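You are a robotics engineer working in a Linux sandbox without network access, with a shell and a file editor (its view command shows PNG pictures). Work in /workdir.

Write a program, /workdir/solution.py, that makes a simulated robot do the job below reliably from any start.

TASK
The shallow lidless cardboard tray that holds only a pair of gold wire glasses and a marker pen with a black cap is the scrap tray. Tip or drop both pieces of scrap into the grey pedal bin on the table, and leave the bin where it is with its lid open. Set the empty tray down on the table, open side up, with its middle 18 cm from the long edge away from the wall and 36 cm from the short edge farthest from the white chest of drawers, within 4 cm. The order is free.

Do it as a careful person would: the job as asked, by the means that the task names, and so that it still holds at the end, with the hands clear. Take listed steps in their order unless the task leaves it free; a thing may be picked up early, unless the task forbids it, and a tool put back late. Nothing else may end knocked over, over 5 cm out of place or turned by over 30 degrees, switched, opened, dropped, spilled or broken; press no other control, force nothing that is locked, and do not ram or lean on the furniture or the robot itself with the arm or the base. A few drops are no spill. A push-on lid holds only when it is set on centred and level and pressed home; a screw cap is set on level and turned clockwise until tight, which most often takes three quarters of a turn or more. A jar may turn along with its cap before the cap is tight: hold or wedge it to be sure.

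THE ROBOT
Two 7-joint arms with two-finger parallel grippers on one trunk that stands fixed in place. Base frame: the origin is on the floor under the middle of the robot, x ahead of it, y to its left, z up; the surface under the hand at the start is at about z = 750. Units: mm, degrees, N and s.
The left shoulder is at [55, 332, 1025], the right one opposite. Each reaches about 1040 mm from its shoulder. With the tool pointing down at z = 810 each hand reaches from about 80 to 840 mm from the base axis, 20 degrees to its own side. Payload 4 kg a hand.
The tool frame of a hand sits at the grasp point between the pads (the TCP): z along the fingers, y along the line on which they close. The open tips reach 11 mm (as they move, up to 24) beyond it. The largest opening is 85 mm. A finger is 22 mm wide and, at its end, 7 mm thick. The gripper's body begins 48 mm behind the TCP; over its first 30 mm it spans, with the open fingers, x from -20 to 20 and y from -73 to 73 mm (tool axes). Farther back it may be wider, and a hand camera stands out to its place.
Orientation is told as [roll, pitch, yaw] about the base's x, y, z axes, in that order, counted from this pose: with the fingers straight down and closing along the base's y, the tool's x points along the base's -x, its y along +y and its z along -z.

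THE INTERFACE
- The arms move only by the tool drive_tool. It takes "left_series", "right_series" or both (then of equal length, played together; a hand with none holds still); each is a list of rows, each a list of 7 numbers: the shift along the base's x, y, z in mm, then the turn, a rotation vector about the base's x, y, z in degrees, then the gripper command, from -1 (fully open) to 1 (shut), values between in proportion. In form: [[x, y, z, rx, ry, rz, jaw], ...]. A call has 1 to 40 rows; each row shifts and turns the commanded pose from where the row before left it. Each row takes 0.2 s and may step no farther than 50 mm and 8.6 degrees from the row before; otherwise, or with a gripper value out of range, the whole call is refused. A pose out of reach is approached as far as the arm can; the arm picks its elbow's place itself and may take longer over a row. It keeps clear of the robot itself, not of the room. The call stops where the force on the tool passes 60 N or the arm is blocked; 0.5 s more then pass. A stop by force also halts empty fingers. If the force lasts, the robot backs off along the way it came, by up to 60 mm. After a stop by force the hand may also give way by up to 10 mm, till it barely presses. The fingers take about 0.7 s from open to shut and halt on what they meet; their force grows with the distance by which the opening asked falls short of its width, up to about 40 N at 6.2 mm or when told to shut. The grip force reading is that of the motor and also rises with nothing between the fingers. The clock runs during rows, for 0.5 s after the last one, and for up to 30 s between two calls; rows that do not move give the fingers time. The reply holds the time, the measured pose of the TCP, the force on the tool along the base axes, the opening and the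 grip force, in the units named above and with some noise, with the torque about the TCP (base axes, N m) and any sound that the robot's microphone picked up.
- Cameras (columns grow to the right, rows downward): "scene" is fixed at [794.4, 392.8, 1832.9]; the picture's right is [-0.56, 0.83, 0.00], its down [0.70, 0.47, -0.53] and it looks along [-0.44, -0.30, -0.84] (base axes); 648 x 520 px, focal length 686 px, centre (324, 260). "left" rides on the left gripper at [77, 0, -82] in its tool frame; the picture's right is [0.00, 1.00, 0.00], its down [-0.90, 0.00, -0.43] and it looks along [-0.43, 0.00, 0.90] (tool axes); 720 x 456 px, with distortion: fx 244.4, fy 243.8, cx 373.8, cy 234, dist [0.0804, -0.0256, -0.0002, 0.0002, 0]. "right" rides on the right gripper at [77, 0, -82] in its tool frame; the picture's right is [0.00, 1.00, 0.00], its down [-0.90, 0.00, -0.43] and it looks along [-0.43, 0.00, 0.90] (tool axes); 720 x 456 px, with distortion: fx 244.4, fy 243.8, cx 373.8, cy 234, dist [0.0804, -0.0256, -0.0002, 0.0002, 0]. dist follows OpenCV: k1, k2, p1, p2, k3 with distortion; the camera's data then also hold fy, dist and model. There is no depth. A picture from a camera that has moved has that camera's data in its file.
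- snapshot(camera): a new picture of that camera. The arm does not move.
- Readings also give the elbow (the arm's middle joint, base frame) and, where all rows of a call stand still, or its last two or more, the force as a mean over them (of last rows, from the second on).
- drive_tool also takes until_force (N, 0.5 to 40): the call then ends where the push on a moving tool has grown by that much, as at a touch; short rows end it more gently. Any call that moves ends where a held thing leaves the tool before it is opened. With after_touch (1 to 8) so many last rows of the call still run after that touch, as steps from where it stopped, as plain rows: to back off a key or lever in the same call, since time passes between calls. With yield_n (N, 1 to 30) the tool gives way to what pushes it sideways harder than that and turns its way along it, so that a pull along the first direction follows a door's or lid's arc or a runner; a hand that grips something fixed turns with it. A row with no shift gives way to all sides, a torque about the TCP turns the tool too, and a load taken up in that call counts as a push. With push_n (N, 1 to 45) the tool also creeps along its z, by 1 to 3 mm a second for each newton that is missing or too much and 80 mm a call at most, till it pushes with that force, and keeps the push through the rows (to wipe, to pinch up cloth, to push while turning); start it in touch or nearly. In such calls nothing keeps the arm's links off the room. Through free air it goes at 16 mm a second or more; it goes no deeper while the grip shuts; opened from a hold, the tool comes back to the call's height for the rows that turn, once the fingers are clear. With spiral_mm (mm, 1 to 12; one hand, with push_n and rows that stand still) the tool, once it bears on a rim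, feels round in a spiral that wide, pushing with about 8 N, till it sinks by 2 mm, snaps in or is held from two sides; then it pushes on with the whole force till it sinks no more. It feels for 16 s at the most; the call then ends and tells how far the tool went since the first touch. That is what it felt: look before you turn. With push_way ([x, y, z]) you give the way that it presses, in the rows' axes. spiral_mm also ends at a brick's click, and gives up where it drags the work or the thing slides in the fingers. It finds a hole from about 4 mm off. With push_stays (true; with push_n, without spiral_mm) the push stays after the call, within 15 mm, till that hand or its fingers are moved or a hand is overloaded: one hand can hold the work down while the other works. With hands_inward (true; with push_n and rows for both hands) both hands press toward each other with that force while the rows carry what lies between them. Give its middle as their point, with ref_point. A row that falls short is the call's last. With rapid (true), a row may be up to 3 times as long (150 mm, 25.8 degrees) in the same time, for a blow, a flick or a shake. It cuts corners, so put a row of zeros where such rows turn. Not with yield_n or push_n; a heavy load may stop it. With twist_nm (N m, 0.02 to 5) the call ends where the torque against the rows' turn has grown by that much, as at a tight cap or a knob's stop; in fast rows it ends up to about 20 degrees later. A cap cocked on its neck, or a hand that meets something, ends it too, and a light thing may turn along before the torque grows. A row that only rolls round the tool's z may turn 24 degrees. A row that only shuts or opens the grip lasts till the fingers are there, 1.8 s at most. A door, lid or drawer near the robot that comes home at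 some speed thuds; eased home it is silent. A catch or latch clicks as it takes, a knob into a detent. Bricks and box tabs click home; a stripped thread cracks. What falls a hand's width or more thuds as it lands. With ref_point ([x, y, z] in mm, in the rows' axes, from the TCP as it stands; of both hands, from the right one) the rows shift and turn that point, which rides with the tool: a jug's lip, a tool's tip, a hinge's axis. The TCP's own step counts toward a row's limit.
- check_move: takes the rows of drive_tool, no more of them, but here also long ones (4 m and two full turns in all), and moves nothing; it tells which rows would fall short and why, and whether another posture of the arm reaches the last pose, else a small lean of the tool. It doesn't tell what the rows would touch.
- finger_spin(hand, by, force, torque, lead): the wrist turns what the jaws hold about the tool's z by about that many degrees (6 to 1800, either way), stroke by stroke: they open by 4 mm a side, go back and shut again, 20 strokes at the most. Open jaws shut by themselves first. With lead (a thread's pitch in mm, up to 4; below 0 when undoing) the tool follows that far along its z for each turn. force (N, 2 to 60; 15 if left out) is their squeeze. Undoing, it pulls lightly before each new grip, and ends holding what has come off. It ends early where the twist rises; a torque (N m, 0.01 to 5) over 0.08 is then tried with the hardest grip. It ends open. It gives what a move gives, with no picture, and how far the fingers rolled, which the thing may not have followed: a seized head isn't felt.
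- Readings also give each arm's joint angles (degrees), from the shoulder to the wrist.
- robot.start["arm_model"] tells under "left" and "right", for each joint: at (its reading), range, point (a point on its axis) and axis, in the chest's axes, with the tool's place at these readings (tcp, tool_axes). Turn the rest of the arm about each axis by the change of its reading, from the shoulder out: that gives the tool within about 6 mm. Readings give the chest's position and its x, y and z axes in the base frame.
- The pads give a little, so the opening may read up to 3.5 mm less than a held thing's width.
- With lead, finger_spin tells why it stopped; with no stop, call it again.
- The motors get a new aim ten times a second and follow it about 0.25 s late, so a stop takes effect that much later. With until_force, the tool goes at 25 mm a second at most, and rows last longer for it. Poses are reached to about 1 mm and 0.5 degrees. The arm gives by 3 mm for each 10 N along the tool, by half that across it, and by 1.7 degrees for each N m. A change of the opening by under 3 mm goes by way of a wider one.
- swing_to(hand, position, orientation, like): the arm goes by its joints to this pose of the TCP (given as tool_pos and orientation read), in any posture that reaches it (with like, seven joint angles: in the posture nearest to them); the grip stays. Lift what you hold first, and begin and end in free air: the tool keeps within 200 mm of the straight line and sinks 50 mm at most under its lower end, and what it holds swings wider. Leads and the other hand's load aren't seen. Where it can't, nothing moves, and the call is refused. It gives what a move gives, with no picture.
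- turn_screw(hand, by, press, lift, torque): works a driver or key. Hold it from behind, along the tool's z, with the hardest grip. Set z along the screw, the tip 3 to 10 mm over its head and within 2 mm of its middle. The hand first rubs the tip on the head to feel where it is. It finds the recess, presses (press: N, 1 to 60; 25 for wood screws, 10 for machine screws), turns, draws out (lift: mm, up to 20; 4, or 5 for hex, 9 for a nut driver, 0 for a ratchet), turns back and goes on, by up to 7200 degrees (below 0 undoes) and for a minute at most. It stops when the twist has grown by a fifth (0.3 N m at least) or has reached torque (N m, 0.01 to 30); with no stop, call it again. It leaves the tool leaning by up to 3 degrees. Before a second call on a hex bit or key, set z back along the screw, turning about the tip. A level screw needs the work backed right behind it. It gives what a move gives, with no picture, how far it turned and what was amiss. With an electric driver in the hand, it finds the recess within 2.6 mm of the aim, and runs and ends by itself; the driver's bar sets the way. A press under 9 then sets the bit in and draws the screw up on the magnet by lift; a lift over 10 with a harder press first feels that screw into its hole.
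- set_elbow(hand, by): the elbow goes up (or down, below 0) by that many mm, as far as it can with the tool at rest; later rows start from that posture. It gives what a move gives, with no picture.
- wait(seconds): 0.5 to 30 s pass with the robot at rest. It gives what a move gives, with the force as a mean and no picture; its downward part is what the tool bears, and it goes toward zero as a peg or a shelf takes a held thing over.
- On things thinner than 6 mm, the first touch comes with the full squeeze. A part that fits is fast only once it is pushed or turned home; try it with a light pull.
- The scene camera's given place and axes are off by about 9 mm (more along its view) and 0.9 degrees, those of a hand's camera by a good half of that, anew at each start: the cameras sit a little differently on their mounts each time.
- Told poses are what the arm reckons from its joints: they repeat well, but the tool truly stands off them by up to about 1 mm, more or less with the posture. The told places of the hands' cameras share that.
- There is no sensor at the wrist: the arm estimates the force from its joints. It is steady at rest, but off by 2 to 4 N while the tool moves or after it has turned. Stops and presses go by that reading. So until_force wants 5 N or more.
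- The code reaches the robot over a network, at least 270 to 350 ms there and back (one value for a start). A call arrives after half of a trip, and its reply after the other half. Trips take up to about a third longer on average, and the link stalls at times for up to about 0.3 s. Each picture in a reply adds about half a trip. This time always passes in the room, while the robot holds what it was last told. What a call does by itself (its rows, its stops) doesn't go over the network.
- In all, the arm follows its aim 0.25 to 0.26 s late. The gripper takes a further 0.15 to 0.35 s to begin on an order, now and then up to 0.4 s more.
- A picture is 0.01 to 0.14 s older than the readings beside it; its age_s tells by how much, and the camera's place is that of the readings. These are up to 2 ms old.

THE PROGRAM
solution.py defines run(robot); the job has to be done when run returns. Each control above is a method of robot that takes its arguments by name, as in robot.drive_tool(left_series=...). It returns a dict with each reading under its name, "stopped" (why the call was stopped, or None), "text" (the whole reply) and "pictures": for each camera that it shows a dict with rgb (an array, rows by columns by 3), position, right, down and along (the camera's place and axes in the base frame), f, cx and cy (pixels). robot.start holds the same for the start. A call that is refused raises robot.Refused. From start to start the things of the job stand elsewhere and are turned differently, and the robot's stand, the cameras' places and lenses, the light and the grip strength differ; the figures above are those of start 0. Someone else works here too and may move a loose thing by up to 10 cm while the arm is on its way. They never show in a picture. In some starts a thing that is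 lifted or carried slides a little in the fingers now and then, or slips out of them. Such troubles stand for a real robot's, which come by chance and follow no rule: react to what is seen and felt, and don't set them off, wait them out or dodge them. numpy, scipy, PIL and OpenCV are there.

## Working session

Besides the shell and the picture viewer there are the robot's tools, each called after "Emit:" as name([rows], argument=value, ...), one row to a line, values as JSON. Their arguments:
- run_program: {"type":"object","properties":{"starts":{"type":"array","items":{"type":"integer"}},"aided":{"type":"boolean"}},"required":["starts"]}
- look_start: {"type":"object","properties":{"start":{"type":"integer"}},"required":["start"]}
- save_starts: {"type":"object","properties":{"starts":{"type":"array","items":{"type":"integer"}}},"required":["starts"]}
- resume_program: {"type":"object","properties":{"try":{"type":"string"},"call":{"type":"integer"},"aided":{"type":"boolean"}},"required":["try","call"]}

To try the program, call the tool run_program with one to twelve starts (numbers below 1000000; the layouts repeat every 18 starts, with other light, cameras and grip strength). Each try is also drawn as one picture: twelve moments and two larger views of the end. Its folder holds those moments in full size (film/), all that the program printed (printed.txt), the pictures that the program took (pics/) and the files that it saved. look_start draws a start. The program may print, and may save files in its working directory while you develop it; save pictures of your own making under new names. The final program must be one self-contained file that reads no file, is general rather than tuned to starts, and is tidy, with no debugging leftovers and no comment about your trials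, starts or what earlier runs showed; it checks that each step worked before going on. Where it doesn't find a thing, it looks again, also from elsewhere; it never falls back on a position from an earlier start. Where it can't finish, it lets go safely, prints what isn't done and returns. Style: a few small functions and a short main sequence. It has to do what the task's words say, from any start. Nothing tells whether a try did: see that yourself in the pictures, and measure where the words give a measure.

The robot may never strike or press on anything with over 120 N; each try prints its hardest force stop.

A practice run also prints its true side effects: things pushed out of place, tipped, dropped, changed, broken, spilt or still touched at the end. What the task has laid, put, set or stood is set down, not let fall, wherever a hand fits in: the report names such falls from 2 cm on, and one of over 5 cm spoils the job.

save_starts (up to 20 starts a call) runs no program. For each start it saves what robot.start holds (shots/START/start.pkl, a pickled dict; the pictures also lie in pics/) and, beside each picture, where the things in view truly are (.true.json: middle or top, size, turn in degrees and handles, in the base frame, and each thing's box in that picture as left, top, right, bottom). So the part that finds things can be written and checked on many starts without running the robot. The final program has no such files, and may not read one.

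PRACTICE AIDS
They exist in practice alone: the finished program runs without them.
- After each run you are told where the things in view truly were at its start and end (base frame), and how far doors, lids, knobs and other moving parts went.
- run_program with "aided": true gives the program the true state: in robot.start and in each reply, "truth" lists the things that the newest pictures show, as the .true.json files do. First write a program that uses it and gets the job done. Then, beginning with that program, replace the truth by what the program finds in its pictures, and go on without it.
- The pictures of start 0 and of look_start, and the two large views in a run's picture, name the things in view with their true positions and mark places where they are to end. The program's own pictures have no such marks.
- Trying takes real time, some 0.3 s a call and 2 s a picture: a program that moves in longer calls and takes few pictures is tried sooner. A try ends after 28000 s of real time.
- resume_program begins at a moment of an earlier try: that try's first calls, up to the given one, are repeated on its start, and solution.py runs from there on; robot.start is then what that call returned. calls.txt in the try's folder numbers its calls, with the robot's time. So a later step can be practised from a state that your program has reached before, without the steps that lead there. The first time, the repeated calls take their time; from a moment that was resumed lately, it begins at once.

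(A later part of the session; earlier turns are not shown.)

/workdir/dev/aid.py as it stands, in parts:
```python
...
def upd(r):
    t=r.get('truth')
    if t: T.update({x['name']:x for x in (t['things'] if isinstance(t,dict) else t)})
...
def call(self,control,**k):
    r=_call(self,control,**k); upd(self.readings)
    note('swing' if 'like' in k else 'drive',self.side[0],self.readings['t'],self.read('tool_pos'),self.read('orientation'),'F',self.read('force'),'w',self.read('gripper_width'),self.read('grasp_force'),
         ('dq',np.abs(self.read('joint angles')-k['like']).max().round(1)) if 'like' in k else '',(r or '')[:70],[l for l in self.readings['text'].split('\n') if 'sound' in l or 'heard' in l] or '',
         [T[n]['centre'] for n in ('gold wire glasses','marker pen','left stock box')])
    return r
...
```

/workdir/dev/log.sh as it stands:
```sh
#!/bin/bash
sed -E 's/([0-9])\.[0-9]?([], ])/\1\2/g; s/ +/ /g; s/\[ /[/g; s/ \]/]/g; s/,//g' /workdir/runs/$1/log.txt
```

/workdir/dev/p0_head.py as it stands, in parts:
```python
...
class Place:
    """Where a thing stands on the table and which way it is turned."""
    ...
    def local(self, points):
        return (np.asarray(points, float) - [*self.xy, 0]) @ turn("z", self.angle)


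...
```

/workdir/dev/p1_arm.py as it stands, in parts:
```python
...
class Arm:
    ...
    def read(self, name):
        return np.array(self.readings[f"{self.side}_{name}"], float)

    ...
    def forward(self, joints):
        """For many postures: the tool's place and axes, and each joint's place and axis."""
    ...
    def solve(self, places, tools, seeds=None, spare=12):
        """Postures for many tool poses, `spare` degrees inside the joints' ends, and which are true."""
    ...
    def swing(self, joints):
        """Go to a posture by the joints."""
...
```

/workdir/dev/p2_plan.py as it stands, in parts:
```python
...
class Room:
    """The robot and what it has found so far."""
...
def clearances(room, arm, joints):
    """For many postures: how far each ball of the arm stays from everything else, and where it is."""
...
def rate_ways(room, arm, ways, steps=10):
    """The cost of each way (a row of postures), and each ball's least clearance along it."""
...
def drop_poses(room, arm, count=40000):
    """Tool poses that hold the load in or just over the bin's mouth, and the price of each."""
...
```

Emit:
run_program(starts=[19,20,22,23,28,29,31,32,33,34,35,27], aided=true)

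```text
start 19: the program ran to its end; ended at 205 s after 89 calls; force stops 0; side effects: none; picture: runs/006_start19/film.png
truly, at the start (base frame, mm): gold wire glasses middle [417.0, -2.0, 766.0], turned -90.0 degrees; marker pen middle [575.0, -14.0, 762.0], turned -93.0 degrees; left stock box middle [480.0, 0.0, 779.0], turned -90.0 degrees; packing table top [745.0, 100.0, 750.0], turned -90.0 degrees; pedal bin lid middle [553.0, 173.0, 1224.0], turned to 94.0 degrees (shut 0.0, open 94.0); pedal bin middle [459.0, 287.0, 922.0], turned -140.0 degrees; pedal middle [363.0, 402.0, 789.0], turned to -0.0 degrees (shut 0.0, open 6.0)
truly, at the end (base frame, mm): gold wire glasses middle [530.0, 250.0, 782.0], turned -115.0 degrees; left stock box middle [481.0, -190.0, 779.0], turned -91.0 degrees; packing table top [745.0, 100.0, 750.0], turned -90.0 degrees; left temple arm middle [700.0, -59.0, 779.0], turned to -0.0 degrees (shut 85.0, open 0.0); pedal bin lid middle [553.0, 173.0, 1224.0], turned to 94.0 degrees (shut 0.0, open 94.0); right temple arm middle [798.0, -148.0, 780.0], turned to 0.0 degrees (shut 88.0, open 0.0); clear plastic bag middle [761.0, -287.0, 753.0], its own corners [[655.0, -252.0, 755.0], [664.0, -343.0, 751.0], [873.0, -322.0, 751.0], [864.0, -230.0, 755.0]], 100% lying open; clear plastic bag middle [763.0, -315.0, 758.0], its own corners [[653.0, -291.0, 759.0], [673.0, -380.0, 762.0], [877.0, -338.0, 753.0], [859.0, -248.0, 759.0]], 100% lying open; clear plastic bag middle [765.0, -313.0, 755.0], its own corners [[654.0, -308.0, 754.0], [688.0, -392.0, 764.0], [882.0, -318.0, 753.0], [850.0, -232.0, 759.0]], 100% lying open
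truly, parts that move: pedal bin lid turns from 0 (shut) to 94 (open) degrees: 94 at the start, 94 to 94 on the way, 94 at the end; pedal turns from 0 (shut) to 6 (open) degrees: -0 at the start, -0 to -0 on the way, -0 at the end; right temple arm turns from 88 (shut) to 0 (open) degrees: 87.6 at the start, 0 to 87.7 on the way, 0 at the end; left temple arm turns from 85 (shut) to 0 (open) degrees: 85 at the start, 85 to 85 on the way, 85 at the end; left temple arm turns from 85 (shut) to 0 (open) degrees: -0 at the start, -0 to -0 on the way, -0 at the end; corner tab turns from 0 (shut) to 90 (open) degrees: 5 at the start, 5 to 5 on the way, 5 at the end; corner tab turns from 0 (shut) to 90 (open) degrees: 0 at the start, 0 to 0 on the way, 0 at the end; box near end wall turns from 0 (shut) to 90 (open) degrees: 3 at the start, 3 to 3 on the way, 3 at the end

start 20: the program crashed; ended at 20 s after 10 calls; force stops 0; side effects: none; picture: runs/006_start20/film.png
truly, at the start (base frame, mm): gold wire glasses middle [617.0, -152.0, 766.0], turned -90.0 degrees; marker pen middle [775.0, -164.0, 762.0], turned -93.0 degrees; left stock box middle [680.0, -150.0, 779.0], turned -90.0 degrees; packing table top [945.0, -50.0, 750.0], turned -90.0 degrees; pedal bin lid middle [589.0, 364.0, 1224.0], turned to 94.0 degrees (shut 0.0, open 94.0); pedal bin middle [608.0, 217.0, 922.0], turned 7.0 degrees
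truly, at the end (base frame, mm): gold wire glasses middle [617.0, -152.0, 766.0], turned -90.0 degrees; marker pen middle [775.0, -164.0, 762.0], turned -93.0 degrees; left stock box middle [680.0, -150.0, 779.0], turned -90.0 degrees; packing table top [945.0, -50.0, 750.0], turned -90.0 degrees; pedal bin lid middle [589.0, 364.0, 1224.0], turned to 94.0 degrees (shut 0.0, open 94.0)
truly, parts that move: pedal bin lid turns from 0 (shut) to 94 (open) degrees: 94 at the start, 94 to 94 on the way, 94 at the end
Traceback (most recent call last):
  File "solution.py", line 449, in run
    for h in (0,-180,-90): look(room,[*room.tray.xy,TRAY_FLOOR],330,[-180,0,h-10],[180,5,h+10],'cal')
                           ~~~~^^^^^^^^^^^^^^^^^^^^^^^^^^^^^^^^^^^^^^^^^^^^^^^^^^^^^^^^^^^^^^^^^^^^^^
  File "solution.py", line 437, in look
    follow(room.right,way_to(room,room.right,np.array(target)+distance*R0[:,:,2]-tools@[77,0,-82],tools))
                      ~~~~~~^^^^^^^^^^^^^^^^^^^^^^^^^^^^^^^^^^^^^^^^^^^^^^^^^^^^^^^^^^^^^^^^^^^^^^^^^^^^
  File "solution.py", line 248, in way_to
    return plan(room, arm, joints[good], np.broadcast_to(prices, len(good))[good])[0]
           ~~~~^^^^^^^^^^^^^^^^^^^^^^^^^^^^^^^^^^^^^^^^^^^^^^^^^^^^^^^^^^^^^^^^^^^
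  File "solution.py", line 232, in plan
    raise Trouble(f"the {arm.side} arm finds no clear way")
<run_path>.Trouble: the right arm finds no clear way

start 22: the program ran to its end; ended at 201 s after 91 calls; force stops 0; side effects: none; picture: runs/006_start22/film.png
truly, at the start (base frame, mm): gold wire glasses middle [417.0, -52.0, 766.0], turned -90.0 degrees; bin top [477.0, 317.0, 774.0], turned -175.0 degrees; marker pen middle [575.0, -64.0, 762.0], turned -93.0 degrees; left stock box middle [480.0, -50.0, 779.0], turned -90.0 degrees; packing table top [745.0, 50.0, 750.0], turned -90.0 degrees; pedal bin lid middle [491.0, 170.0, 1224.0], turned to 94.0 degrees (shut 0.0, open 94.0); pedal bin middle [477.0, 317.0, 922.0], turned -175.0 degrees; pedal middle [463.0, 466.0, 789.0], turned to -0.0 degrees (shut 0.0, open 6.0)
truly, at the end (base frame, mm): gold wire glasses middle [470.0, 343.0, 788.0], turned 180.0 degrees; bin top [477.0, 317.0, 774.0], turned -175.0 degrees; marker pen middle [525.0, 328.0, 804.0], turned -167.0 degrees; left stock box middle [479.0, -239.0, 779.0], turned -90.0 degrees; packing table top [745.0, 50.0, 750.0], turned -90.0 degrees; left temple arm middle [700.0, -109.0, 779.0], turned to -0.0 degrees (shut 85.0, open 0.0); clear plastic bag middle [761.0, -337.0, 753.0], its own corners [[655.0, -302.0, 755.0], [664.0, -393.0, 751.0], [873.0, -372.0, 751.0], [864.0, -280.0, 755.0]], 100% lying open; right temple arm middle [798.0, -198.0, 780.0], turned to 0.0 degrees (shut 88.0, open 0.0); clear plastic bag middle [763.0, -365.0, 758.0], its own corners [[653.0, -341.0, 759.0], [673.0, -430.0, 762.0], [877.0, -388.0, 753.0], [859.0, -298.0, 759.0]], 100% lying open; clear plastic bag middle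 [765.0, -363.0, 755.0], its own corners [[654.0, -358.0, 754.0], [688.0, -442.0, 764.0], [882.0, -368.0, 753.0], [850.0, -282.0, 759.0]], 100% lying open; clear plastic bag middle [800.0, -368.0, 761.0], its own corners [[689.0, -375.0, 761.0], [732.0, -455.0, 765.0], [917.0, -359.0, 761.0], [875.0, -278.0, 762.0]], 100% lying open
truly, parts that move: pedal bin lid turns from 0 (shut) to 94 (open) degrees: 94 at the start, 94 to 94 on the way, 94 at the end; pedal turns from 0 (shut) to 6 (open) degrees: -0 at the start, -0 to -0 on the way, -0 at the end; right temple arm turns from 88 (shut) to 0 (open) degrees: 87.6 at the start, 87.6 to 87.7 on the way, 87.7 at the end; left temple arm turns from 85 (shut) to 0 (open) degrees: 85 at the start, 85 to 85 on the way, 85 at the end; left temple arm turns from 85 (shut) to 0 (open) degrees: -0 at the start, -0 to -0 on the way, -0 at the end; corner tab turns from 0 (shut) to 90 (open) degrees: 5 at the start, 5 to 5 on the way, 5 at the end; box near end wall turns from 0 (shut) to 90 (open) degrees: 3 at the start, 0 to 3 on the way, 0 at the end; right temple arm turns from 88 (shut) to 0 (open) degrees: 0 at the start, 0 to 0 on the way, 0 at the end

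start 23: the program ran to its end; ended at 231 s after 101 calls; force stops 0; side effects: none; picture: runs/006_start23/film.png
truly, at the start (base frame, mm): gold wire glasses middle [417.0, -52.0, 766.0], turned -90.0 degrees; marker pen middle [575.0, -64.0, 762.0], turned -93.0 degrees; left stock box middle [480.0, -50.0, 779.0], turned -90.0 degrees; pedal bin lid middle [590.0, 149.0, 1224.0], turned to 94.0 degrees (shut 0.0, open 94.0); pedal bin middle [457.0, 214.0, 922.0], turned -116.0 degrees; pedal middle [322.0, 280.0, 789.0], turned to -0.0 degrees (shut 0.0, open 6.0)
truly, at the end (base frame, mm): gold wire glasses middle [480.0, 257.0, 787.0], turned -141.0 degrees; left stock box middle [480.0, -240.0, 779.0], turned -90.0 degrees; packing table top [745.0, 50.0, 750.0], turned -90.0 degrees; left temple arm middle [700.0, -109.0, 779.0], turned to -0.0 degrees (shut 85.0, open 0.0); pedal bin lid middle [590.0, 149.0, 1224.0], turned to 94.0 degrees (shut 0.0, open 94.0); right temple arm middle [798.0, -198.0, 780.0], turned to 0.0 degrees (shut 88.0, open 0.0); clear plastic bag middle [761.0, -337.0, 753.0], its own corners [[655.0, -302.0, 755.0], [664.0, -393.0, 751.0], [873.0, -372.0, 751.0], [864.0, -280.0, 755.0]], 100% lying open; clear plastic bag middle [763.0, -365.0, 758.0], its own corners [[653.0, -341.0, 759.0], [673.0, -430.0, 762.0], [877.0, -388.0, 753.0], [859.0, -298.0, 759.0]], 100% lying open
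truly, parts that move: pedal bin lid turns from 0 (shut) to 94 (open) degrees: 94 at the start, 94 to 94 on the way, 94 at the end; pedal turns from 0 (shut) to 6 (open) degrees: -0 at the start, -0 to -0 on the way, -0 at the end; right temple arm turns from 88 (shut) to 0 (open) degrees: 87.6 at the start, 0 to 87.7 on the way, 0 at the end; left temple arm turns from 85 (shut) to 0 (open) degrees: 85 at the start, -0 to 85 on the way, -0 at the end; right temple arm turns from 88 (shut) to 0 (open) degrees: 87.6 at the start, 87.6 to 87.7 on the way, 87.7 at the end; left temple arm turns from 85 (shut) to 0 (open) degrees: 85 at the start, 85 to 85 on the way, 85 at the end; left temple arm turns from 85 (shut) to 0 (open) degrees: -0 at the start, -0 to -0 on the way, -0 at the end; corner tab turns from 0 (shut) to 90 (open) degrees: 5 at the start, 5 to 5 on the way, 5 at the end

start 28: the program ran to its end; ended at 188 s after 85 calls; force stops 0; side effects: none; picture: runs/006_start28/film.png
truly, at the start (base frame, mm): gold wire glasses middle [417.0, -52.0, 766.0], turned -90.0 degrees; marker pen middle [575.0, -64.0, 762.0], turned -93.0 degrees; left stock box middle [480.0, -50.0, 779.0], turned -90.0 degrees; packing table top [745.0, 50.0, 750.0], turned -90.0 degrees; pedal bin lid middle [590.0, 185.0, 1224.0], turned to 94.0 degrees (shut 0.0, open 94.0); pedal bin middle [454.0, 244.0, 922.0], turned -114.0 degrees; pedal middle [316.0, 304.0, 789.0], turned to -0.0 degrees (shut 0.0, open 6.0)
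truly, at the end (base frame, mm): gold wire glasses middle [446.0, 298.0, 787.0], turned -127.0 degrees; left stock box middle [481.0, -239.0, 779.0], turned -90.0 degrees; packing table top [745.0, 50.0, 750.0], turned -90.0 degrees; left temple arm middle [700.0, -109.0, 779.0], turned to -0.0 degrees (shut 85.0, open 0.0); right temple arm middle [798.0, -198.0, 780.0], turned to 0.0 degrees (shut 88.0, open 0.0); clear plastic bag middle [761.0, -337.0, 753.0], its own corners [[655.0, -302.0, 755.0], [664.0, -393.0, 751.0], [873.0, -372.0, 751.0], [864.0, -280.0, 755.0]], 100% lying open; clear plastic bag middle [763.0, -365.0, 758.0], its own corners [[653.0, -341.0, 759.0], [673.0, -430.0, 762.0], [877.0, -388.0, 753.0], [859.0, -298.0, 759.0]], 100% lying open; clear plastic bag middle [765.0, -363.0, 755.0], its own corners [[654.0, -358.0, 754.0], [688.0, -442.0, 764.0], [882.0, -368.0, 753.0], [850.0, -282.0, 759.0]], 100% lying open
truly, parts that move: pedal bin lid turns from 0 (shut) to 94 (open) degrees: 94 at the start, 94 to 94 on the way, 94 at the end; pedal turns from 0 (shut) to 6 (open) degrees: -0 at the start, -0 to -0 on the way, -0 at the end; right temple arm turns from 88 (shut) to 0 (open) degrees: 87.6 at the start, 0 to 87.7 on the way, 0 at the end; left temple arm turns from 85 (shut) to 0 (open) degrees: 85 at the start, 85 to 85 on the way, 85 at the end; left temple arm turns from 85 (shut) to 0 (open) degrees: -0 at the start, -0 to -0 on the way, -0 at the end; right temple arm turns from 88 (shut) to 0 (open) degrees: 87.6 at the start, 87.6 to 87.6 on the way, 87.6 at the end; corner tab turns from 0 (shut) to 90 (open) degrees: 5 at the start, 5 to 5 on the way, 5 at the end; right temple arm turns from 88 (shut) to 0 (open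) degrees: 0 at the start, 0 to 0 on the way, 0 at the end

start 29: the program ran to its end; ended at 194 s after 85 calls; force stops 0; side effects: none; picture: runs/006_start29/film.png
truly, at the start (base frame, mm): gold wire glasses middle [467.0, -2.0, 766.0], turned -90.0 degrees; marker pen middle [625.0, -14.0, 762.0], turned -93.0 degrees; left stock box middle [530.0, 0.0, 779.0], turned -90.0 degrees; packing table top [795.0, 100.0, 750.0], turned -90.0 degrees; pedal bin lid middle [460.0, 489.0, 1224.0], turned to 94.0 degrees (shut 0.0, open 94.0); pedal bin middle [476.0, 342.0, 922.0], turned 6.0 degrees; pedal middle [493.0, 193.0, 789.0], turned to -0.0 degrees (shut 0.0, open 6.0)
truly, at the end (base frame, mm): gold wire glasses middle [441.0, 326.0, 782.0], turned -6.0 degrees; marker pen middle [475.0, 373.0, 785.0], turned 137.0 degrees; left stock box middle [529.0, -190.0, 779.0], turned -90.0 degrees; packing table top [795.0, 100.0, 750.0], turned -90.0 degrees; pedal bin lid middle [460.0, 489.0, 1224.0], turned to 94.0 degrees (shut 0.0, open 94.0); left temple arm middle [750.0, -59.0, 779.0], turned to -0.0 degrees (shut 85.0, open 0.0); right temple arm middle [848.0, -148.0, 780.0], turned to 0.0 degrees (shut 88.0, open 0.0); clear plastic bag middle [811.0, -287.0, 753.0], its own corners [[705.0, -252.0, 755.0], [714.0, -343.0, 751.0], [923.0, -322.0, 751.0], [914.0, -230.0, 755.0]], 100% lying open; clear plastic bag middle [813.0, -315.0, 758.0], its own corners [[703.0, -291.0, 759.0], [723.0, -380.0, 762.0], [927.0, -338.0, 753.0], [909.0, -248.0, 759.0]], 100% lying open
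truly, parts that move: pedal bin lid turns from 0 (shut) to 94 (open) degrees: 94 at the start, 94 to 94 on the way, 94 at the end; pedal turns from 0 (shut) to 6 (open) degrees: -0 at the start, -0 to -0 on the way, -0 at the end; right temple arm turns from 88 (shut) to 0 (open) degrees: 87.6 at the start, 87.6 to 87.6 on the way, 87.6 at the end; left temple arm turns from 85 (shut) to 0 (open) degrees: 85 at the start, 85 to 85 on the way, 85 at the end; left temple arm turns from 85 (shut) to 0 (open) degrees: -0 at the start, -0 to -0 on the way, -0 at the end; corner tab turns from 0 (shut) to 90 (open) degrees: 5 at the start, 0 to 5 on the way, 5 at the end; corner tab turns from 0 (shut) to 90 (open) degrees: 0 at the start, 0 to 0 on the way, 0 at the end; right temple arm turns from 88 (shut) to 0 (open) degrees: 0 at the start, 0 to 0 on the way, 0 at the end

start 31: the program ran to its end; ended at 189 s after 85 calls; force stops 0; side effects: none; picture: runs/006_start31/film.png
truly, at the start (base frame, mm): gold wire glasses middle [467.0, -52.0, 766.0], turned -90.0 degrees; bin top [547.0, 222.0, 774.0], turned 17.0 degrees; marker pen middle [625.0, -64.0, 762.0], turned -93.0 degrees; left stock box middle [530.0, -50.0, 779.0], turned -90.0 degrees; packing table top [795.0, 50.0, 750.0], turned -90.0 degrees; pedal bin lid middle [504.0, 364.0, 1224.0], turned to 94.0 degrees (shut 0.0, open 94.0); pedal bin middle [547.0, 222.0, 922.0], turned 17.0 degrees; pedal middle [590.0, 78.0, 789.0], turned to -0.0 degrees (shut 0.0, open 6.0); box near end wall middle [746.0, 216.0, 806.0], turned to 3.0 degrees (shut 0.0, open 90.0); corner tab middle [741.0, 169.0, 807.0], turned to 5.0 degrees (shut 0.0, open 90.0); box near end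 wall middle [745.0, 214.0, 803.0], turned to 0.0 degrees (shut 0.0, open 90.0); corner tab middle [741.0, 167.0, 804.0], turned to 0.0 degrees (shut 0.0, open 90.0); corner tab middle [754.0, 262.0, 805.0], turned to 0.0 degrees (shut 0.0, open 90.0); lid ear middle [762.0, 307.0, 804.0], turned to 0.0 degrees (shut 0.0, open 90.0)
truly, at the end (base frame, mm): gold wire glasses middle [573.0, 279.0, 787.0], turned -171.0 degrees; bin top [547.0, 222.0, 774.0], turned 17.0 degrees; left stock box middle [531.0, -239.0, 779.0], turned -91.0 degrees; packing table top [795.0, 50.0, 750.0], turned -90.0 degrees; pedal bin lid middle [504.0, 364.0, 1224.0], turned to 94.0 degrees (shut 0.0, open 94.0); left temple arm middle [750.0, -109.0, 779.0], turned to -0.0 degrees (shut 85.0, open 0.0); clear plastic bag middle [811.0, -337.0, 753.0], its own corners [[705.0, -302.0, 755.0], [714.0, -393.0, 751.0], [923.0, -372.0, 751.0], [914.0, -280.0, 755.0]], 100% lying open; clear plastic bag middle [813.0, -365.0, 758.0], its own corners [[703.0, -341.0, 759.0], [723.0, -430.0, 762.0], [927.0, -388.0, 753.0], [909.0, -298.0, 759.0]], 100% lying open; right temple arm middle [848.0, -198.0, 780.0], turned to 0.0 degrees (shut 88.0, open 0.0); clear plastic bag middle [815.0, -363.0, 755.0], its own corners [[704.0, -358.0, 754.0], [738.0, -442.0, 764.0], [932.0, -368.0, 753.0], [900.0, -282.0, 759.0]], 100% lying open
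truly, parts that move: pedal bin lid turns from 0 (shut) to 94 (open) degrees: 94 at the start, 94 to 94 on the way, 94 at the end; pedal turns from 0 (shut) to 6 (open) degrees: -0 at the start, -0 to -0 on the way, -0 at the end; box near end wall turns from 0 (shut) to 90 (open) degrees: 3 at the start, 3 to 3 on the way, 3 at the end; corner tab turns from 0 (shut) to 90 (open) degrees: 5 at the start, 0 to 5 on the way, 5 at the end; box near end wall turns from 0 (shut) to 90 (open) degrees: 0 at the start, 0 to 0 on the way, 0 at the end; corner tab turns from 0 (shut) to 90 (open) degrees: 0 at the start, 0 to 0 on the way, 0 at the end; lid ear turns from 0 (shut) to 90 (open) degrees: 0 at the start, 0 to 0 on the way, 0 at the end; box near end wall turns from 0 (shut) to 90 (open) degrees: 3 at the start, 0 to 3 on the way, 3 at the end

start 32: the program ran to its end; ended at 189 s after 85 calls; force stops 0; side effects: none; picture: runs/006_start32/film.png
truly, at the start (base frame, mm): gold wire glasses middle [467.0, -52.0, 766.0], turned -90.0 degrees; bin top [515.0, 268.0, 774.0], turned 60.0 degrees; marker pen middle [625.0, -64.0, 762.0], turned -93.0 degrees; left stock box middle [530.0, -50.0, 779.0], turned -90.0 degrees; packing table top [795.0, 50.0, 750.0], turned -90.0 degrees; pedal bin lid middle [387.0, 341.0, 1224.0], turned to 94.0 degrees (shut 0.0, open 94.0); pedal bin middle [515.0, 268.0, 922.0], turned 60.0 degrees; pedal middle [645.0, 194.0, 789.0], turned to -0.0 degrees (shut 0.0, open 6.0); box near end wall middle [746.0, 216.0, 806.0], turned to 3.0 degrees (shut 0.0, open 90.0); corner tab middle [741.0, 169.0, 807.0], turned to 5.0 degrees (shut 0.0, open 90.0); box near end wall middle [745.0, 214.0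, 803.0], turned to 0.0 degrees (shut 0.0, open 90.0); corner tab middle [741.0, 167.0, 804.0], turned to 0.0 degrees (shut 0.0, open 90.0); corner tab middle [754.0, 262.0, 805.0], turned to 0.0 degrees (shut 0.0, open 90.0); lid ear middle [762.0, 307.0, 804.0], turned to 0.0 degrees (shut 0.0, open 90.0)
truly, at the end (base frame, mm): gold wire glasses middle [473.0, 271.0, 787.0], turned -85.0 degrees; bin top [515.0, 268.0, 774.0], turned 60.0 degrees; marker pen middle [576.0, 319.0, 783.0], turned 135.0 degrees; left stock box middle [529.0, -240.0, 779.0], turned -90.0 degrees; packing table top [795.0, 50.0, 750.0], turned -90.0 degrees; pedal bin lid middle [387.0, 341.0, 1224.0], turned to 94.0 degrees (shut 0.0, open 94.0); left temple arm middle [750.0, -109.0, 779.0], turned to -0.0 degrees (shut 85.0, open 0.0); right temple arm middle [848.0, -198.0, 780.0], turned to 0.0 degrees (shut 88.0, open 0.0); clear plastic bag middle [811.0, -337.0, 753.0], its own corners [[705.0, -302.0, 755.0], [714.0, -393.0, 751.0], [923.0, -372.0, 751.0], [914.0, -280.0, 755.0]], 100% lying open; clear plastic bag middle [813.0, -365.0, 758.0], its own corners [[703.0, -341.0, 759.0], [723.0, -430.0, 762.0], [927.0, -388.0, 753.0], [909.0, -298.0, 759.0]], 100% lying open; clear plastic bag middle [815.0, -363.0, 755.0], its own corners [[704.0, -358.0, 754.0], [738.0, -442.0, 764.0], [932.0, -368.0, 753.0], [900.0, -282.0, 759.0]], 100% lying open
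truly, parts that move: pedal bin lid turns from 0 (shut) to 94 (open) degrees: 94 at the start, 94 to 94 on the way, 94 at the end; pedal turns from 0 (shut) to 6 (open) degrees: -0 at the start, -0 to -0 on the way, -0 at the end; box near end wall turns from 0 (shut) to 90 (open) degrees: 3 at the start, 3 to 3 on the way, 3 at the end; corner tab turns from 0 (shut) to 90 (open) degrees: 5 at the start, 0 to 5 on the way, 5 at the end; box near end wall turns from 0 (shut) to 90 (open) degrees: 0 at the start, 0 to 0 on the way, 0 at the end; corner tab turns from 0 (shut) to 90 (open) degrees: 0 at the start, 0 to 0 on the way, 0 at the end; lid ear turns from 0 (shut) to 90 (open) degrees: 0 at the start, 0 to 0 on the way, 0 at the end; box near end wall turns from 0 (shut) to 90 (open) degrees: 3 at the start, 3 to 3 on the way, 3 at the end

start 33: the program ran to its end; ended at 284 s after 135 calls; force stops 0; side effects: none; picture: runs/006_start33/film.png
truly, at the start (base frame, mm): gold wire glasses middle [467.0, -2.0, 766.0], turned -90.0 degrees; marker pen middle [625.0, -14.0, 762.0], turned -93.0 degrees; left stock box middle [530.0, 0.0, 779.0], turned -90.0 degrees; packing table top [795.0, 100.0, 750.0], turned -90.0 degrees; pedal bin lid middle [506.0, 160.0, 1224.0], turned to 94.0 degrees (shut 0.0, open 94.0); pedal bin middle [477.0, 305.0, 922.0], turned -169.0 degrees; pedal middle [447.0, 452.0, 789.0], turned to -0.0 degrees (shut 0.0, open 6.0)
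truly, at the end (base frame, mm): gold wire glasses middle [758.0, -8.0, 772.0], turned 30.0 degrees; left stock box middle [531.0, -189.0, 779.0], turned -90.0 degrees; packing table top [795.0, 100.0, 750.0], turned -90.0 degrees; pedal bin lid middle [506.0, 160.0, 1224.0], turned to 94.0 degrees (shut 0.0, open 94.0); right temple arm middle [785.0, -152.0, 780.0], turned to 0.7 degrees (shut 88.0, open 0.0); left temple arm middle [724.0, -37.0, 778.0], turned to 0.1 degrees (shut 85.0, open 0.0); right temple arm middle [753.0, -11.0, 760.0], turned to 87.6 degrees (shut 88.0, open 0.0); clear plastic bag middle [811.0, -287.0, 753.0], its own corners [[705.0, -252.0, 755.0], [714.0, -343.0, 751.0], [923.0, -322.0, 751.0], [914.0, -230.0, 755.0]], 100% lying open; clear glasses middle [815.0, -64.0, 775.0], turned 117.0 degrees; clear plastic bag middle [813.0, -315.0, 757.0], its own corners [[703.0, -291.0, 760.0], [722.0, -380.0, 762.0], [927.0, -338.0, 753.0], [909.0, -248.0, 759.0]], 100% lying open; left temple arm middle [764.0, -10.0, 757.0], turned to 85.0 degrees (shut 85.0, open 0.0); clear plastic bag middle [815.0, -313.0, 755.0], its own corners [[704.0, -307.0, 754.0], [737.0, -392.0, 764.0], [932.0, -318.0, 753.0], [900.0, -232.0, 759.0]], 100% lying open
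truly, parts that move: pedal bin lid turns from 0 (shut) to 94 (open) degrees: 94 at the start, 94 to 94 on the way, 94 at the end; pedal turns from 0 (shut) to 6 (open) degrees: -0 at the start, -0 to -0 on the way, -0 at the end; right temple arm turns from 88 (shut) to 0 (open) degrees: 87.6 at the start, 87.5 to 87.6 on the way, 87.6 at the end; left temple arm turns from 85 (shut) to 0 (open) degrees: 85 at the start, 85 to 85 on the way, 85 at the end; left temple arm turns from 85 (shut) to 0 (open) degrees: -0 at the start, -0 to -0 on the way, -0 at the end; corner tab turns from 0 (shut) to 90 (open) degrees: 5 at the start, 5 to 5 on the way, 5 at the end; box near end wall turns from 0 (shut) to 90 (open) degrees: 3 at the start, 3 to 3 on the way, 3 at the end; box front wall turns from 0 (shut) to 90 (open) degrees: 0 at the start, 0 to 0 on the way, 0 at the end

start 34: the program ran to its end; ended at 187 s after 85 calls; force stops 0; side effects: none; picture: runs/006_start34/film.png
truly, at the start (base frame, mm): gold wire glasses middle [367.0, -2.0, 766.0], turned -90.0 degrees; bin top [431.0, 344.0, 774.0], turned -20.0 degrees; marker pen middle [525.0, -14.0, 762.0], turned -93.0 degrees; left stock box middle [430.0, 0.0, 779.0], turned -90.0 degrees; packing table top [695.0, 100.0, 750.0], turned -90.0 degrees; pedal bin lid middle [480.0, 483.0, 1224.0], turned to 94.0 degrees (shut 0.0, open 94.0); pedal bin middle [431.0, 344.0, 922.0], turned -20.0 degrees; pedal middle [381.0, 203.0, 789.0], turned to -0.0 degrees (shut 0.0, open 6.0); box near end wall middle [646.0, 266.0, 806.0], turned to 3.0 degrees (shut 0.0, open 90.0); corner tab middle [654.0, 312.0, 805.0], turned to 0.0 degrees (shut 0.0, open 90.0); box near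 end wall middle [645.0, 264.0, 803.0], turned to 0.0 degrees (shut 0.0, open 90.0); corner tab middle [641.0, 219.0, 807.0], turned to 5.0 degrees (shut 0.0, open 90.0); lid ear middle [662.0, 357.0, 804.0], turned to 0.0 degrees (shut 0.0, open 90.0); corner tab middle [641.0, 217.0, 804.0], turned to 0.0 degrees (shut 0.0, open 90.0)
truly, at the end (base frame, mm): gold wire glasses middle [479.0, 362.0, 794.0], turned -83.0 degrees; bin top [431.0, 344.0, 774.0], turned -19.0 degrees; marker pen middle [426.0, 296.0, 783.0], turned -73.0 degrees; left stock box middle [430.0, -189.0, 779.0], turned -90.0 degrees; packing table top [695.0, 100.0, 750.0], turned -90.0 degrees; pedal bin lid middle [480.0, 483.0, 1224.0], turned to 94.0 degrees (shut 0.0, open 94.0); left temple arm middle [650.0, -59.0, 779.0], turned to -0.0 degrees (shut 85.0, open 0.0); right temple arm middle [748.0, -148.0, 780.0], turned to 0.0 degrees (shut 88.0, open 0.0); clear plastic bag middle [711.0, -287.0, 753.0], its own corners [[605.0, -252.0, 755.0], [614.0, -343.0, 751.0], [823.0, -322.0, 751.0], [814.0, -230.0, 755.0]], 100% lying open; clear plastic bag middle [713.0, -315.0, 758.0], its own corners [[603.0, -291.0, 759.0], [623.0, -380.0, 762.0], [827.0, -338.0, 753.0], [809.0, -248.0, 759.0]], 100% lying open; clear plastic bag middle [715.0, -313.0, 755.0], its own corners [[604.0, -308.0, 754.0], [638.0, -392.0, 764.0], [832.0, -318.0, 753.0], [800.0, -232.0, 759.0]], 100% lying open
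truly, parts that move: pedal bin lid turns from 0 (shut) to 94 (open) degrees: 94 at the start, 94 to 94 on the way, 94 at the end; pedal turns from 0 (shut) to 6 (open) degrees: -0 at the start, -0 to -0 on the way, -0 at the end; box near end wall turns from 0 (shut) to 90 (open) degrees: 3 at the start, 3 to 3 on the way, 3 at the end; corner tab turns from 0 (shut) to 90 (open) degrees: 0 at the start, 0 to 5 on the way, 5 at the end; box near end wall turns from 0 (shut) to 90 (open) degrees: 0 at the start, 0 to 0 on the way, 0 at the end; lid ear turns from 0 (shut) to 90 (open) degrees: 0 at the start, 0 to 0 on the way, 0 at the end; corner tab turns from 0 (shut) to 90 (open) degrees: 0 at the start, 0 to 0 on the way, 0 at the end; right temple arm turns from 88 (shut) to 0 (open) degrees: 87.6 at the start, 87.6 to 87.6 on the way, 87.6 at the end

start 35: the program ran to its end; ended at 188 s after 83 calls; force stops 0; side effects: none; picture: runs/006_start35/film.png
truly, at the start (base frame, mm): gold wire glasses middle [367.0, -52.0, 766.0], turned -90.0 degrees; bin top [438.0, 280.0, 774.0], turned -107.0 degrees; marker pen middle [525.0, -64.0, 762.0], turned -93.0 degrees; left stock box middle [430.0, -50.0, 779.0], turned -90.0 degrees; packing table top [695.0, 50.0, 750.0], turned -90.0 degrees; pedal bin lid middle [579.0, 236.0, 1224.0], turned to 94.0 degrees (shut 0.0, open 94.0); pedal bin middle [438.0, 280.0, 922.0], turned -107.0 degrees; pedal middle [295.0, 325.0, 789.0], turned to -0.0 degrees (shut 0.0, open 6.0); corner tab middle [654.0, 262.0, 805.0], turned to 0.0 degrees (shut 0.0, open 90.0); lid ear middle [662.0, 307.0, 804.0], turned to 0.0 degrees (shut 0.0, open 90.0); box near end wall middle [646.0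, 216.0, 806.0], turned to 3.0 degrees (shut 0.0, open 90.0); box near end wall middle [645.0, 214.0, 803.0], turned to 0.0 degrees (shut 0.0, open 90.0)
truly, at the end (base frame, mm): gold wire glasses middle [505.0, 282.0, 782.0], turned -105.0 degrees; bin top [438.0, 280.0, 774.0], turned -107.0 degrees; left stock box middle [431.0, -239.0, 779.0], turned -90.0 degrees; packing table top [695.0, 50.0, 750.0], turned -90.0 degrees; left temple arm middle [650.0, -109.0, 779.0], turned to -0.0 degrees (shut 85.0, open 0.0); clear plastic bag middle [711.0, -337.0, 753.0], its own corners [[605.0, -302.0, 755.0], [614.0, -393.0, 751.0], [823.0, -372.0, 751.0], [814.0, -280.0, 755.0]], 100% lying open; right temple arm middle [748.0, -198.0, 780.0], turned to 0.0 degrees (shut 88.0, open 0.0); clear plastic bag middle [713.0, -365.0, 758.0], its own corners [[603.0, -341.0, 759.0], [623.0, -430.0, 762.0], [827.0, -388.0, 753.0], [809.0, -298.0, 759.0]], 100% lying open; clear plastic bag middle [715.0, -363.0, 755.0], its own corners [[604.0, -358.0, 754.0], [638.0, -442.0, 764.0], [832.0, -368.0, 753.0], [800.0, -282.0, 759.0]], 100% lying open
truly, parts that move: pedal bin lid turns from 0 (shut) to 94 (open) degrees: 94 at the start, 94 to 94 on the way, 94 at the end; pedal turns from 0 (shut) to 6 (open) degrees: -0 at the start, -0 to -0 on the way, -0 at the end; corner tab turns from 0 (shut) to 90 (open) degrees: 0 at the start, 0 to 0 on the way, 0 at the end; lid ear turns from 0 (shut) to 90 (open) degrees: 0 at the start, 0 to 0 on the way, 0 at the end; box near end wall turns from 0 (shut) to 90 (open) degrees: 3 at the start, 3 to 3 on the way, 3 at the end; box near end wall turns from 0 (shut) to 90 (open) degrees: 0 at the start, 0 to 0 on the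 way, 0 at the end; lid ear turns from 0 (shut) to 90 (open) degrees: 0 at the start, 0 to 0 on the way, 0 at the end; lid ear turns from 0 (shut) to 90 (open) degrees: 90 at the start, 90 to 90 on the way, 90 at the end

start 27: the program crashed; ended at 17 s after 6 calls; force stops 0; side effects: none; picture: runs/006_start27/film.png
truly, at the start (base frame, mm): gold wire glasses middle [417.0, -102.0, 766.0], turned -90.0 degrees; bin top [436.0, 262.0, 774.0], turned 11.0 degrees; marker pen middle [575.0, -114.0, 762.0], turned -93.0 degrees; left stock box middle [480.0, -100.0, 779.0], turned -90.0 degrees; packing table top [745.0, 0.0, 750.0], turned -90.0 degrees; pedal bin lid middle [408.0, 407.0, 1224.0], turned to 94.0 degrees (shut 0.0, open 94.0); pedal bin middle [436.0, 262.0, 922.0], turned 11.0 degrees; pedal middle [465.0, 115.0, 789.0], turned to -0.0 degrees (shut 0.0, open 6.0); box near end wall middle [696.0, 166.0, 806.0], turned to 3.0 degrees (shut 0.0, open 90.0); corner tab middle [704.0, 212.0, 805.0], turned to 0.0 degrees (shut 0.0, open 90.0); box near end wall middle [695.0, 164.0, 803.0], turned to 0.0 degrees (shut 0.0, open 90.0); lid ear middle [712.0, 257.0, 804.0], turned to 0.0 degrees (shut 0.0, open 90.0); corner tab middle [691.0, 119.0, 807.0], turned to 5.0 degrees (shut 0.0, open 90.0); corner tab middle [691.0, 117.0, 804.0], turned to 0.0 degrees (shut 0.0, open 90.0); lid ear middle [696.0, 416.0, 814.0], turned to 90.0 degrees (shut 0.0, open 90.0); left temple arm middle [427.0, -106.0, 755.0], turned to 85.0 degrees (shut 85.0, open 0.0)
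truly, at the end (base frame, mm): gold wire glasses middle [417.0, -102.0, 766.0], turned -90.0 degrees; bin top [436.0, 262.0, 774.0], turned 11.0 degrees; marker pen middle [575.0, -114.0, 762.0], turned -93.0 degrees; left stock box middle [480.0, -100.0, 779.0], turned -90.0 degrees; packing table top [745.0, 0.0, 750.0], turned -90.0 degrees; pedal bin lid middle [408.0, 407.0, 1224.0], turned to 94.0 degrees (shut 0.0, open 94.0); pedal bin middle [436.0, 262.0, 922.0], turned 11.0 degrees; pedal middle [465.0, 115.0, 789.0], turned to -0.0 degrees (shut 0.0, open 6.0); box near end wall middle [696.0, 166.0, 806.0], turned to 3.0 degrees (shut 0.0, open 90.0); corner tab middle [704.0, 212.0, 805.0], turned to 0.0 degrees (shut 0.0, open 90.0); box near end wall middle [695.0, 164.0, 803.0], turned to 0.0 degrees (shut 0.0, open 90.0); lid ear middle [712.0, 257.0, 804.0], turned to 0.0 degrees (shut 0.0, open 90.0); corner tab middle [691.0, 119.0, 807.0], turned to 5.0 degrees (shut 0.0, open 90.0); corner tab middle [691.0, 117.0, 804.0], turned to 0.0 degrees (shut 0.0, open 90.0); lid ear middle [696.0, 416.0, 814.0], turned to 90.0 degrees (shut 0.0, open 90.0)
truly, parts that move: pedal bin lid turns from 0 (shut) to 94 (open) degrees: 94 at the start, 94 to 94 on the way, 94 at the end; pedal turns from 0 (shut) to 6 (open) degrees: -0 at the start, -0 to -0 on the way, -0 at the end; box near end wall turns from 0 (shut) to 90 (open) degrees: 3 at the start, 3 to 3 on the way, 3 at the end; corner tab turns from 0 (shut) to 90 (open) degrees: 0 at the start, 0 to 5 on the way, 5 at the end; box near end wall turns from 0 (shut) to 90 (open) degrees: 0 at the start, 0 to 0 on the way, 0 at the end; lid ear turns from 0 (shut) to 90 (open) degrees: 0 at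 the start, 0 to 0 on the way, 0 at the end; corner tab turns from 0 (shut) to 90 (open) degrees: 0 at the start, 0 to 0 on the way, 0 at the end; lid ear turns from 0 (shut) to 90 (open) degrees: 90 at the start, 90 to 90 on the way, 90 at the end
Traceback (most recent call last):
  File "solution.py", line 127, in call
    self.readings.update(control(**arguments))
                         ~~~~~~~^^^^^^^^^^^^^
Refused: it found no way there; nothing moved

The above exception was the direct cause of the following exception:

Traceback (most recent call last):
  File "solution.py", line 447, in run
    n=100; follow(room.left,way_to(room,room.left,np.array([300,680,1250])+RNG.uniform(-40,40,(n,3)),turn('ZYZ',RNG.uniform([-180,0,-180],[180,20,180],(n,3)))@FINGERS_DOWN)) if setattr(room,'lid_seen',True) is None else 0
           ~~~~~~^^^^^^^^^^^^^^^^^^^^^^^^^^^^^^^^^^^^^^^^^^^^^^^^^^^^^^^^^^^^^^^^^^^^^^^^^^^^^^^^^^^^^^^^^^^^^^^^^^^^^^^^^^^^^^^^^^^^^^^^^^^^^^^^^^^^^^^^^^^^^^^^^^^^^^^^^^^^
  File "solution.py", line 240, in follow
    if stopped := arm.swing(joints):
                  ~~~~~~~~~^^^^^^^^
  File "solution.py", line 150, in swing
    return self.call(self.robot.swing_to, hand=self.side, position=place.tolist(),
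           ~~~~~~~~~^^^^^^^^^^^^^^^^^^^^^^^^^^^^^^^^^^^^^^^^^^^^^^^^^^^^^^^^^^^^^^
  File "solution.py", line 421, in call
    r=_call(self,control,**k); upd(self.readings)
  File "solution.py", line 129, in call
    raise Trouble(f"a move was refused: {refusal}") from refusal
<run_path>.Trouble: a move was refused: it found no way there; nothing moved
```

```bash
cd /workdir; grep -l TROUBLE runs/006*/log.txt; for r in 006_start33 006_start23; do echo $r; bash dev/log.sh $r | grep -n -B9 -A1 TROUBLE | head -42; done; bash dev/log.sh 006_start27; tail -3 runs/006_start27/calls.txt | cut -c1-400
```

```text
runs/006_start23/log.txt
runs/006_start33/log.txt
006_start33
20-drive r 65 [468 -36 779] [-7 0 -89] F [0 -0 0] w 47 18 [[467 -1 766] [625 -14 762] [530 0 779]]
21-drive r 67 [486 -35 779] [-8 0 -89] F [0 -0 -0] w 47 20 [[485 -1 766] [625 -14 762] [530 0 779]]
22-drive r 68 [486 -35 780] [-8 0 -89] F [0 -0 -0] w 59 0 [[484 -1 766] [625 -14 762] [530 0 779]]
23-drive r 70 [485 -36 778] [-0 0 -90] F [0 -0 1] w 59 0 [[484 -1 766] [625 -14 762] [530 0 779]]
24-drive r 71 [485 -35 774] [-0 -0 -90] F [0 0 0] w 59 0 [[484 -1 766] [625 -14 762] [530 0 779]]
25-drive r 73 [485 -35 774] [0 -0 -90] F [1 -1 1] w 47 19 [[485 0 766] [625 -14 762] [530 0 779]]
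26-drive r 75 [485 -36 876] [0 -0 -90] F [1 -1 -1] w 47 20 [[485 -1 868] [625 -14 762] [530 0 779]]
27-swing r 80 [524 -123 1351] [46 32 -89] F [0 0 0] w 47 19 ('dq' np.float64(5.4)) [[530 -92 1366] [625 -14 762] [530 0 779]]
28-swing r 83 [590 131 1502] [73 49 -79] F [0 0 1] w 47 20 ('dq' np.float64(0.4)) [[593 156 1529] [625 -14 762] [530 0 779]]
29:TROUBLE a move was refused: it found no way there; nothing moved
30-drive r 85 [590 131 1502] [73 50 -79] F [1 0 1] w 57 0 ['heard: thud thud'] [[768 -21 773] [625 -14 762] [530 0 779]]
--
39-grasp glasses [-34 180 0 -16] 16.56460361382517 [741 -49 780]
40-drive r 106 [728 -33 852] [15 0 -142] F [0 0 0] w 60 0 [[770 -31 772] [625 -14 762] [530 0 779]]
41-drive r 110 [741 -49 779] [16 -0 -141] F [-0 -1 -0] w 60 0 [[769 -30 772] [625 -14 762] [530 0 779]]
42-drive r 111 [741 -49 780] [16 -0 -141] F [-0 -1 -0] w 46 0 [[768 -27 772] [625 -14 762] [530 0 779]]
43-drive r 113 [725 -29 781] [16 -0 -141] F [1 -0 -0] w 46 0 [[760 -17 772] [625 -14 762] [530 0 779]]
44-drive r 114 [725 -29 781] [16 -0 -141] F [1 -0 -0] w 60 0 [[760 -17 772] [625 -14 762] [530 0 779]]
45-drive r 116 [727 -29 775] [0 0 -141] F [0 0 0] w 60 0 [[760 -17 772] [625 -14 762] [530 0 779]]
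46-drive r 117 [727 -33 770] [-0 -0 -142] F [1 -2 -1] w 60 0 [[760 -17 772] [625 -14 762] [530 0 779]]
47-drive r 119 [727 -31 774] [-0 0 -142] F [0 0 3] w 21 19 [[755 -4 776] [625 -14 762] [530 0 779]]
48:TROUBLE the fingers missed the glasses
49-drive r 121 [727 -31 774] [0 0 -142] F [0 -1 -0] w 31 0 [[757 -8 776] [625 -14 762] [530 0 779]]
--
55-drive r 134 [527 -44 932] [-0 5 -94] F [1 -0 -0] w 85 0 [[758 -10 772] [625 -14 762] [530 0 779]]
56-swing r 138 [581 -105 956] [3 -4 -105] F [0 0 -1] w 85 0 ('dq' np.float64(2.5)) [[758 -10 772] [625 -14 762] [530 0 779]]
57-swing r 140 [717 -45 893] [0 17 -144] F [0 -0 -0] w 85 0 ('dq' np.float64(0.8)) [[758 -10 772] [625 -14 762] [530 0 779]]
58-swing r 142 [712 -39 846] [-0 15 -148] F [1 0 -1] w 85 0 ('dq' np.float64(2.3)) [[758 -10 772] [625 -14 762] [530 0 779]]
59-drive r 143 [712 -39 846] [-0 15 -148] F [1 0 -0] w 59 0 [[758 -10 772] [625 -14 762] [530 0 779]]
60-grasp glasses [-34 180 -15 0] 10.430388880071177 [728 -28 774]
61-drive r 145 [712 -39 846] [0 15 -148] F [0 0 -1] w 59 0 [[758 -10 772] [625 -14 762] [530 0 779]]
62-drive r 148 [728 -27 774] [0 14 -148] F [-0 -1 0] w 59 0 [[758 -10 772] [625 -14 762] [530 0 779]]
63-drive r 150 [729 -28 776] [-0 15 -148] F [0 -1 3] w 22 19 [[756 -5 776] [625 -14 762] [530 0 779]]
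64:TROUBLE the fingers missed the glasses
65-drive r 152 [728 -26 775] [-0 15 -147] F [-0 0 2] w 32 0 [[757 -7 776] [625 -14 762] [530 0 779]]
--
77-drive r 177 [618 -14 783] [20 0 -90] F [-0 -1 1] w 25 0 [[758 -8 772] [625 -14 762] [530 0 779]]
78-drive r 179 [617 -14 783] [20 0 -90] F [-0 -0 1] w 20 12 [[758 -8 772] [625 -14 762] [530 0 779]]
79-drive r 181 [587 -14 784] [20 0 -90] F [0 -0 1] w 20 11 [[758 -8 772] [595 -14 763] [530 0 779]]
80-drive r 183 [587 -14 784] [20 0 -90] F [0 -0 1] w 26 0 [[758 -8 772] [596 -14 762] [530 0 779]]
81-drive r 185 [595 -14 781] [-0 0 -90] F [-1 0 0] w 26 0 [[758 -8 772] [596 -14 762] [530 0 779]]
82-drive r 186 [594 -15 777] [-0 -0 -90] F [-1 -0 -0] w 26 0 [[758 -8 772] [596 -14 762] [530 0 779]]
006_start23
40-drive r 120 [568 -65 783] [20 -0 -90] F [-0 1 1] w 20 21 [[483 250 787] [575 -64 762] [480 -50 779]]
41-drive r 122 [537 -64 783] [20 -0 -90] F [-1 1 0] w 20 21 [[483 250 787] [544 -63 763] [465 -50 779]]
42-drive r 124 [537 -64 783] [20 -0 -90] F [-2 1 0] w 26 0 [[483 250 787] [545 -63 762] [465 -50 779]]
43-drive r 126 [544 -65 780] [0 0 -90] F [-1 -0 2] w 26 0 [[483 250 787] [547 -63 762] [468 -50 779]]
44-drive r 127 [545 -64 778] [-0 0 -90] F [-1 -1 2] w 26 0 [[483 250 787] [549 -63 762] [470 -50 779]]
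45-drive r 128 [545 -63 778] [-0 0 -90] F [-1 -1 2] w 17 40 [[483 250 787] [546 -63 762] [471 -50 779]]
46-drive r 131 [544 -64 878] [-0 -0 -90] F [0 0 -0] w 17 40 [[483 250 787] [545 -64 862] [471 -50 779]]
47-swing r 136 [390 -95 1102] [-8 16 -146] F [-0 -0 0] w 17 39 ('dq' np.float64(3.7)) [[483 250 787] [393 -91 1088] [471 -50 779]]
48-swing r 139 [384 35 1203] [-5 42 -115] F [-1 0 -0] w 17 39 ('dq' np.float64(1.2)) [[483 250 787] [388 46 1192] [471 -50 779]]
49:TROUBLE a move was refused: it found no way there; nothing moved
50-drive r 140 [384 35 1203] [-5 42 -115] F [-1 0 -0] w 27 0 ['heard: thud thud thud'] [[483 250 787] [408 -63 762] [471 -50 779]]
swing r 9 [378 -66 1350] [-58 -0 167] F [-1 -1 -3] w 85 0 ('dq' np.float64(4.7)) [[417 -102 766] [575 -114 762] [480 -100 779]]
swing r 12 [362 -58 1343] [-58 10 170] F [-0 -2 -4] w 85 0 ('dq' np.float64(1.8)) [[417 -102 766] [575 -114 762] [480 -100 779]]
swing r 15 [348 -63 1344] [-58 19 174] F [-1 0 -4] w 85 0 ('dq' np.float64(1.5)) [[417 -102 766] [575 -114 762] [480 -100 779]]
3 12.8 s swing_to
4 15.1 s swing_to
5 15.4 s snapshot
```

```bash
cd /workdir; grep -n "13[0-9]\.\|140\." runs/006_start23/calls.txt; cat > dev/probe.py <<'E'

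def run(robot):
    room=Room(robot); upd(robot.start); room.lid_seen=True
    room.bin=Place(np.array([457,214.]),-26); room.table=Place(np.array([300,-600.]),0); arm=room.right; arm.opening=0
    arm.load=np.array([[x,0,15,12] for x in np.linspace(-55,65,5)],float)
    home=arm.read('joint angles')
    P,Tl,pr=drop_poses(room,arm); j,g=arm.solve(P,Tl,np.tile(home,(len(P),1))); c=clearances(room,arm,j)[0]; g&=(c.min(1)>15)&(np.abs(j-home).max(1)<50)
    n=0
    for q,cc in zip(j[g],c[g]):
        gap=rate_ways(room,arm,np.array([[home,q]]),40)[1][0]
        if gap.min()<12: continue
        try: arm.swing(q); r='ok '
        except Trouble: r='REF'
        p,t=arm.forward(q[None])[:2]
        print(r,q.round(),f'end {cc.min():.0f}@{cc.argmin()} way {gap.min():.0f}@{gap.argmin()}',room.bin.local(p[0]).round(),file=open('out.txt','a'))
        if r!='REF':
            try: arm.swing(home)
            except Trouble: print('back refused',file=open('out.txt','a'))
        n+=1
        if n>29: break
    print(arm.limits,home,file=open('out.txt','a'))
E
cat dev/p0_head.py dev/p1_arm.py dev/p2_plan.py dev/p4_act.py dev/aid.py dev/probe.py | sed "s/\[T\[n\]\['centre'\] for n in/[T.get(n,{}).get('centre') for n in/; s/robot.start\[\"arm_model\"\]/(robot.start.get('arm_model') or __import__('pickle').load(open('\/workdir\/runs\/006_start23\/start.pkl','rb'))['arm_model'])/" > solution.py
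```

```text
58:58 131.2 s drive_tool
59:59 136.1 s swing_to
60:60 139.0 s swing_to
61:61 140.7 s drive_tool
```

Emit:
resume_program(try="006_start23", call=60, aided=true)

```text
start 23: the program ran to its end; ended at 237 s after 33 calls; force stops 0; side effects: marker is still touched; picture: runs/007_start23/film.png
truly, at the start (base frame, mm): gold wire glasses middle [417.0, -52.0, 766.0], turned -90.0 degrees; marker pen middle [575.0, -64.0, 762.0], turned -93.0 degrees; left stock box middle [480.0, -50.0, 779.0], turned -90.0 degrees; pedal bin lid middle [590.0, 149.0, 1224.0], turned to 94.0 degrees (shut 0.0, open 94.0); pedal bin middle [457.0, 214.0, 922.0], turned -116.0 degrees; pedal middle [322.0, 280.0, 789.0], turned to -0.0 degrees (shut 0.0, open 6.0)
truly, at the end (base frame, mm): gold wire glasses middle [483.0, 250.0, 787.0], turned -153.0 degrees; marker pen middle [385.0, 44.0, 1165.0], turned 72.0 degrees; left stock box middle [471.0, -50.0, 779.0], turned -90.0 degrees; packing table top [745.0, 50.0, 750.0], turned -90.0 degrees; marker cap middle [400.0, 74.0, 1205.0], turned 72.0 degrees; pedal bin lid middle [590.0, 149.0, 1224.0], turned to 94.0 degrees (shut 0.0, open 94.0); pedal bin middle [457.0, 214.0, 922.0], turned -116.0 degrees
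truly, parts that move: pedal bin lid turns from 0 (shut) to 94 (open) degrees: 94 at the start, 94 to 94 on the way, 94 at the end; pedal turns from 0 (shut) to 6 (open) degrees: -0 at the start, -0 to -0 on the way, -0 at the end; right temple arm turns from 88 (shut) to 0 (open) degrees: 87.6 at the start, 0 to 87.7 on the way, 87.7 at the end; left temple arm turns from 85 (shut) to 0 (open) degrees: 85 at the start, -0 to 85 on the way, 85 at the end; right temple arm turns from 88 (shut) to 0 (open) degrees: 87.6 at the start, 87.6 to 87.7 on the way, 87.7 at the end; left temple arm turns from 85 (shut) to 0 (open) degrees: 85 at the start, 85 to 85 on the way, 85 at the end; left temple arm turns from 85 (shut) to 0 (open) degrees: -0 at the start, -0 to -0 on the way, -0 at the end; corner tab turns from 0 (shut) to 90 (open) degrees: 5 at the start, 0 to 5 on the way, 5 at the end
```

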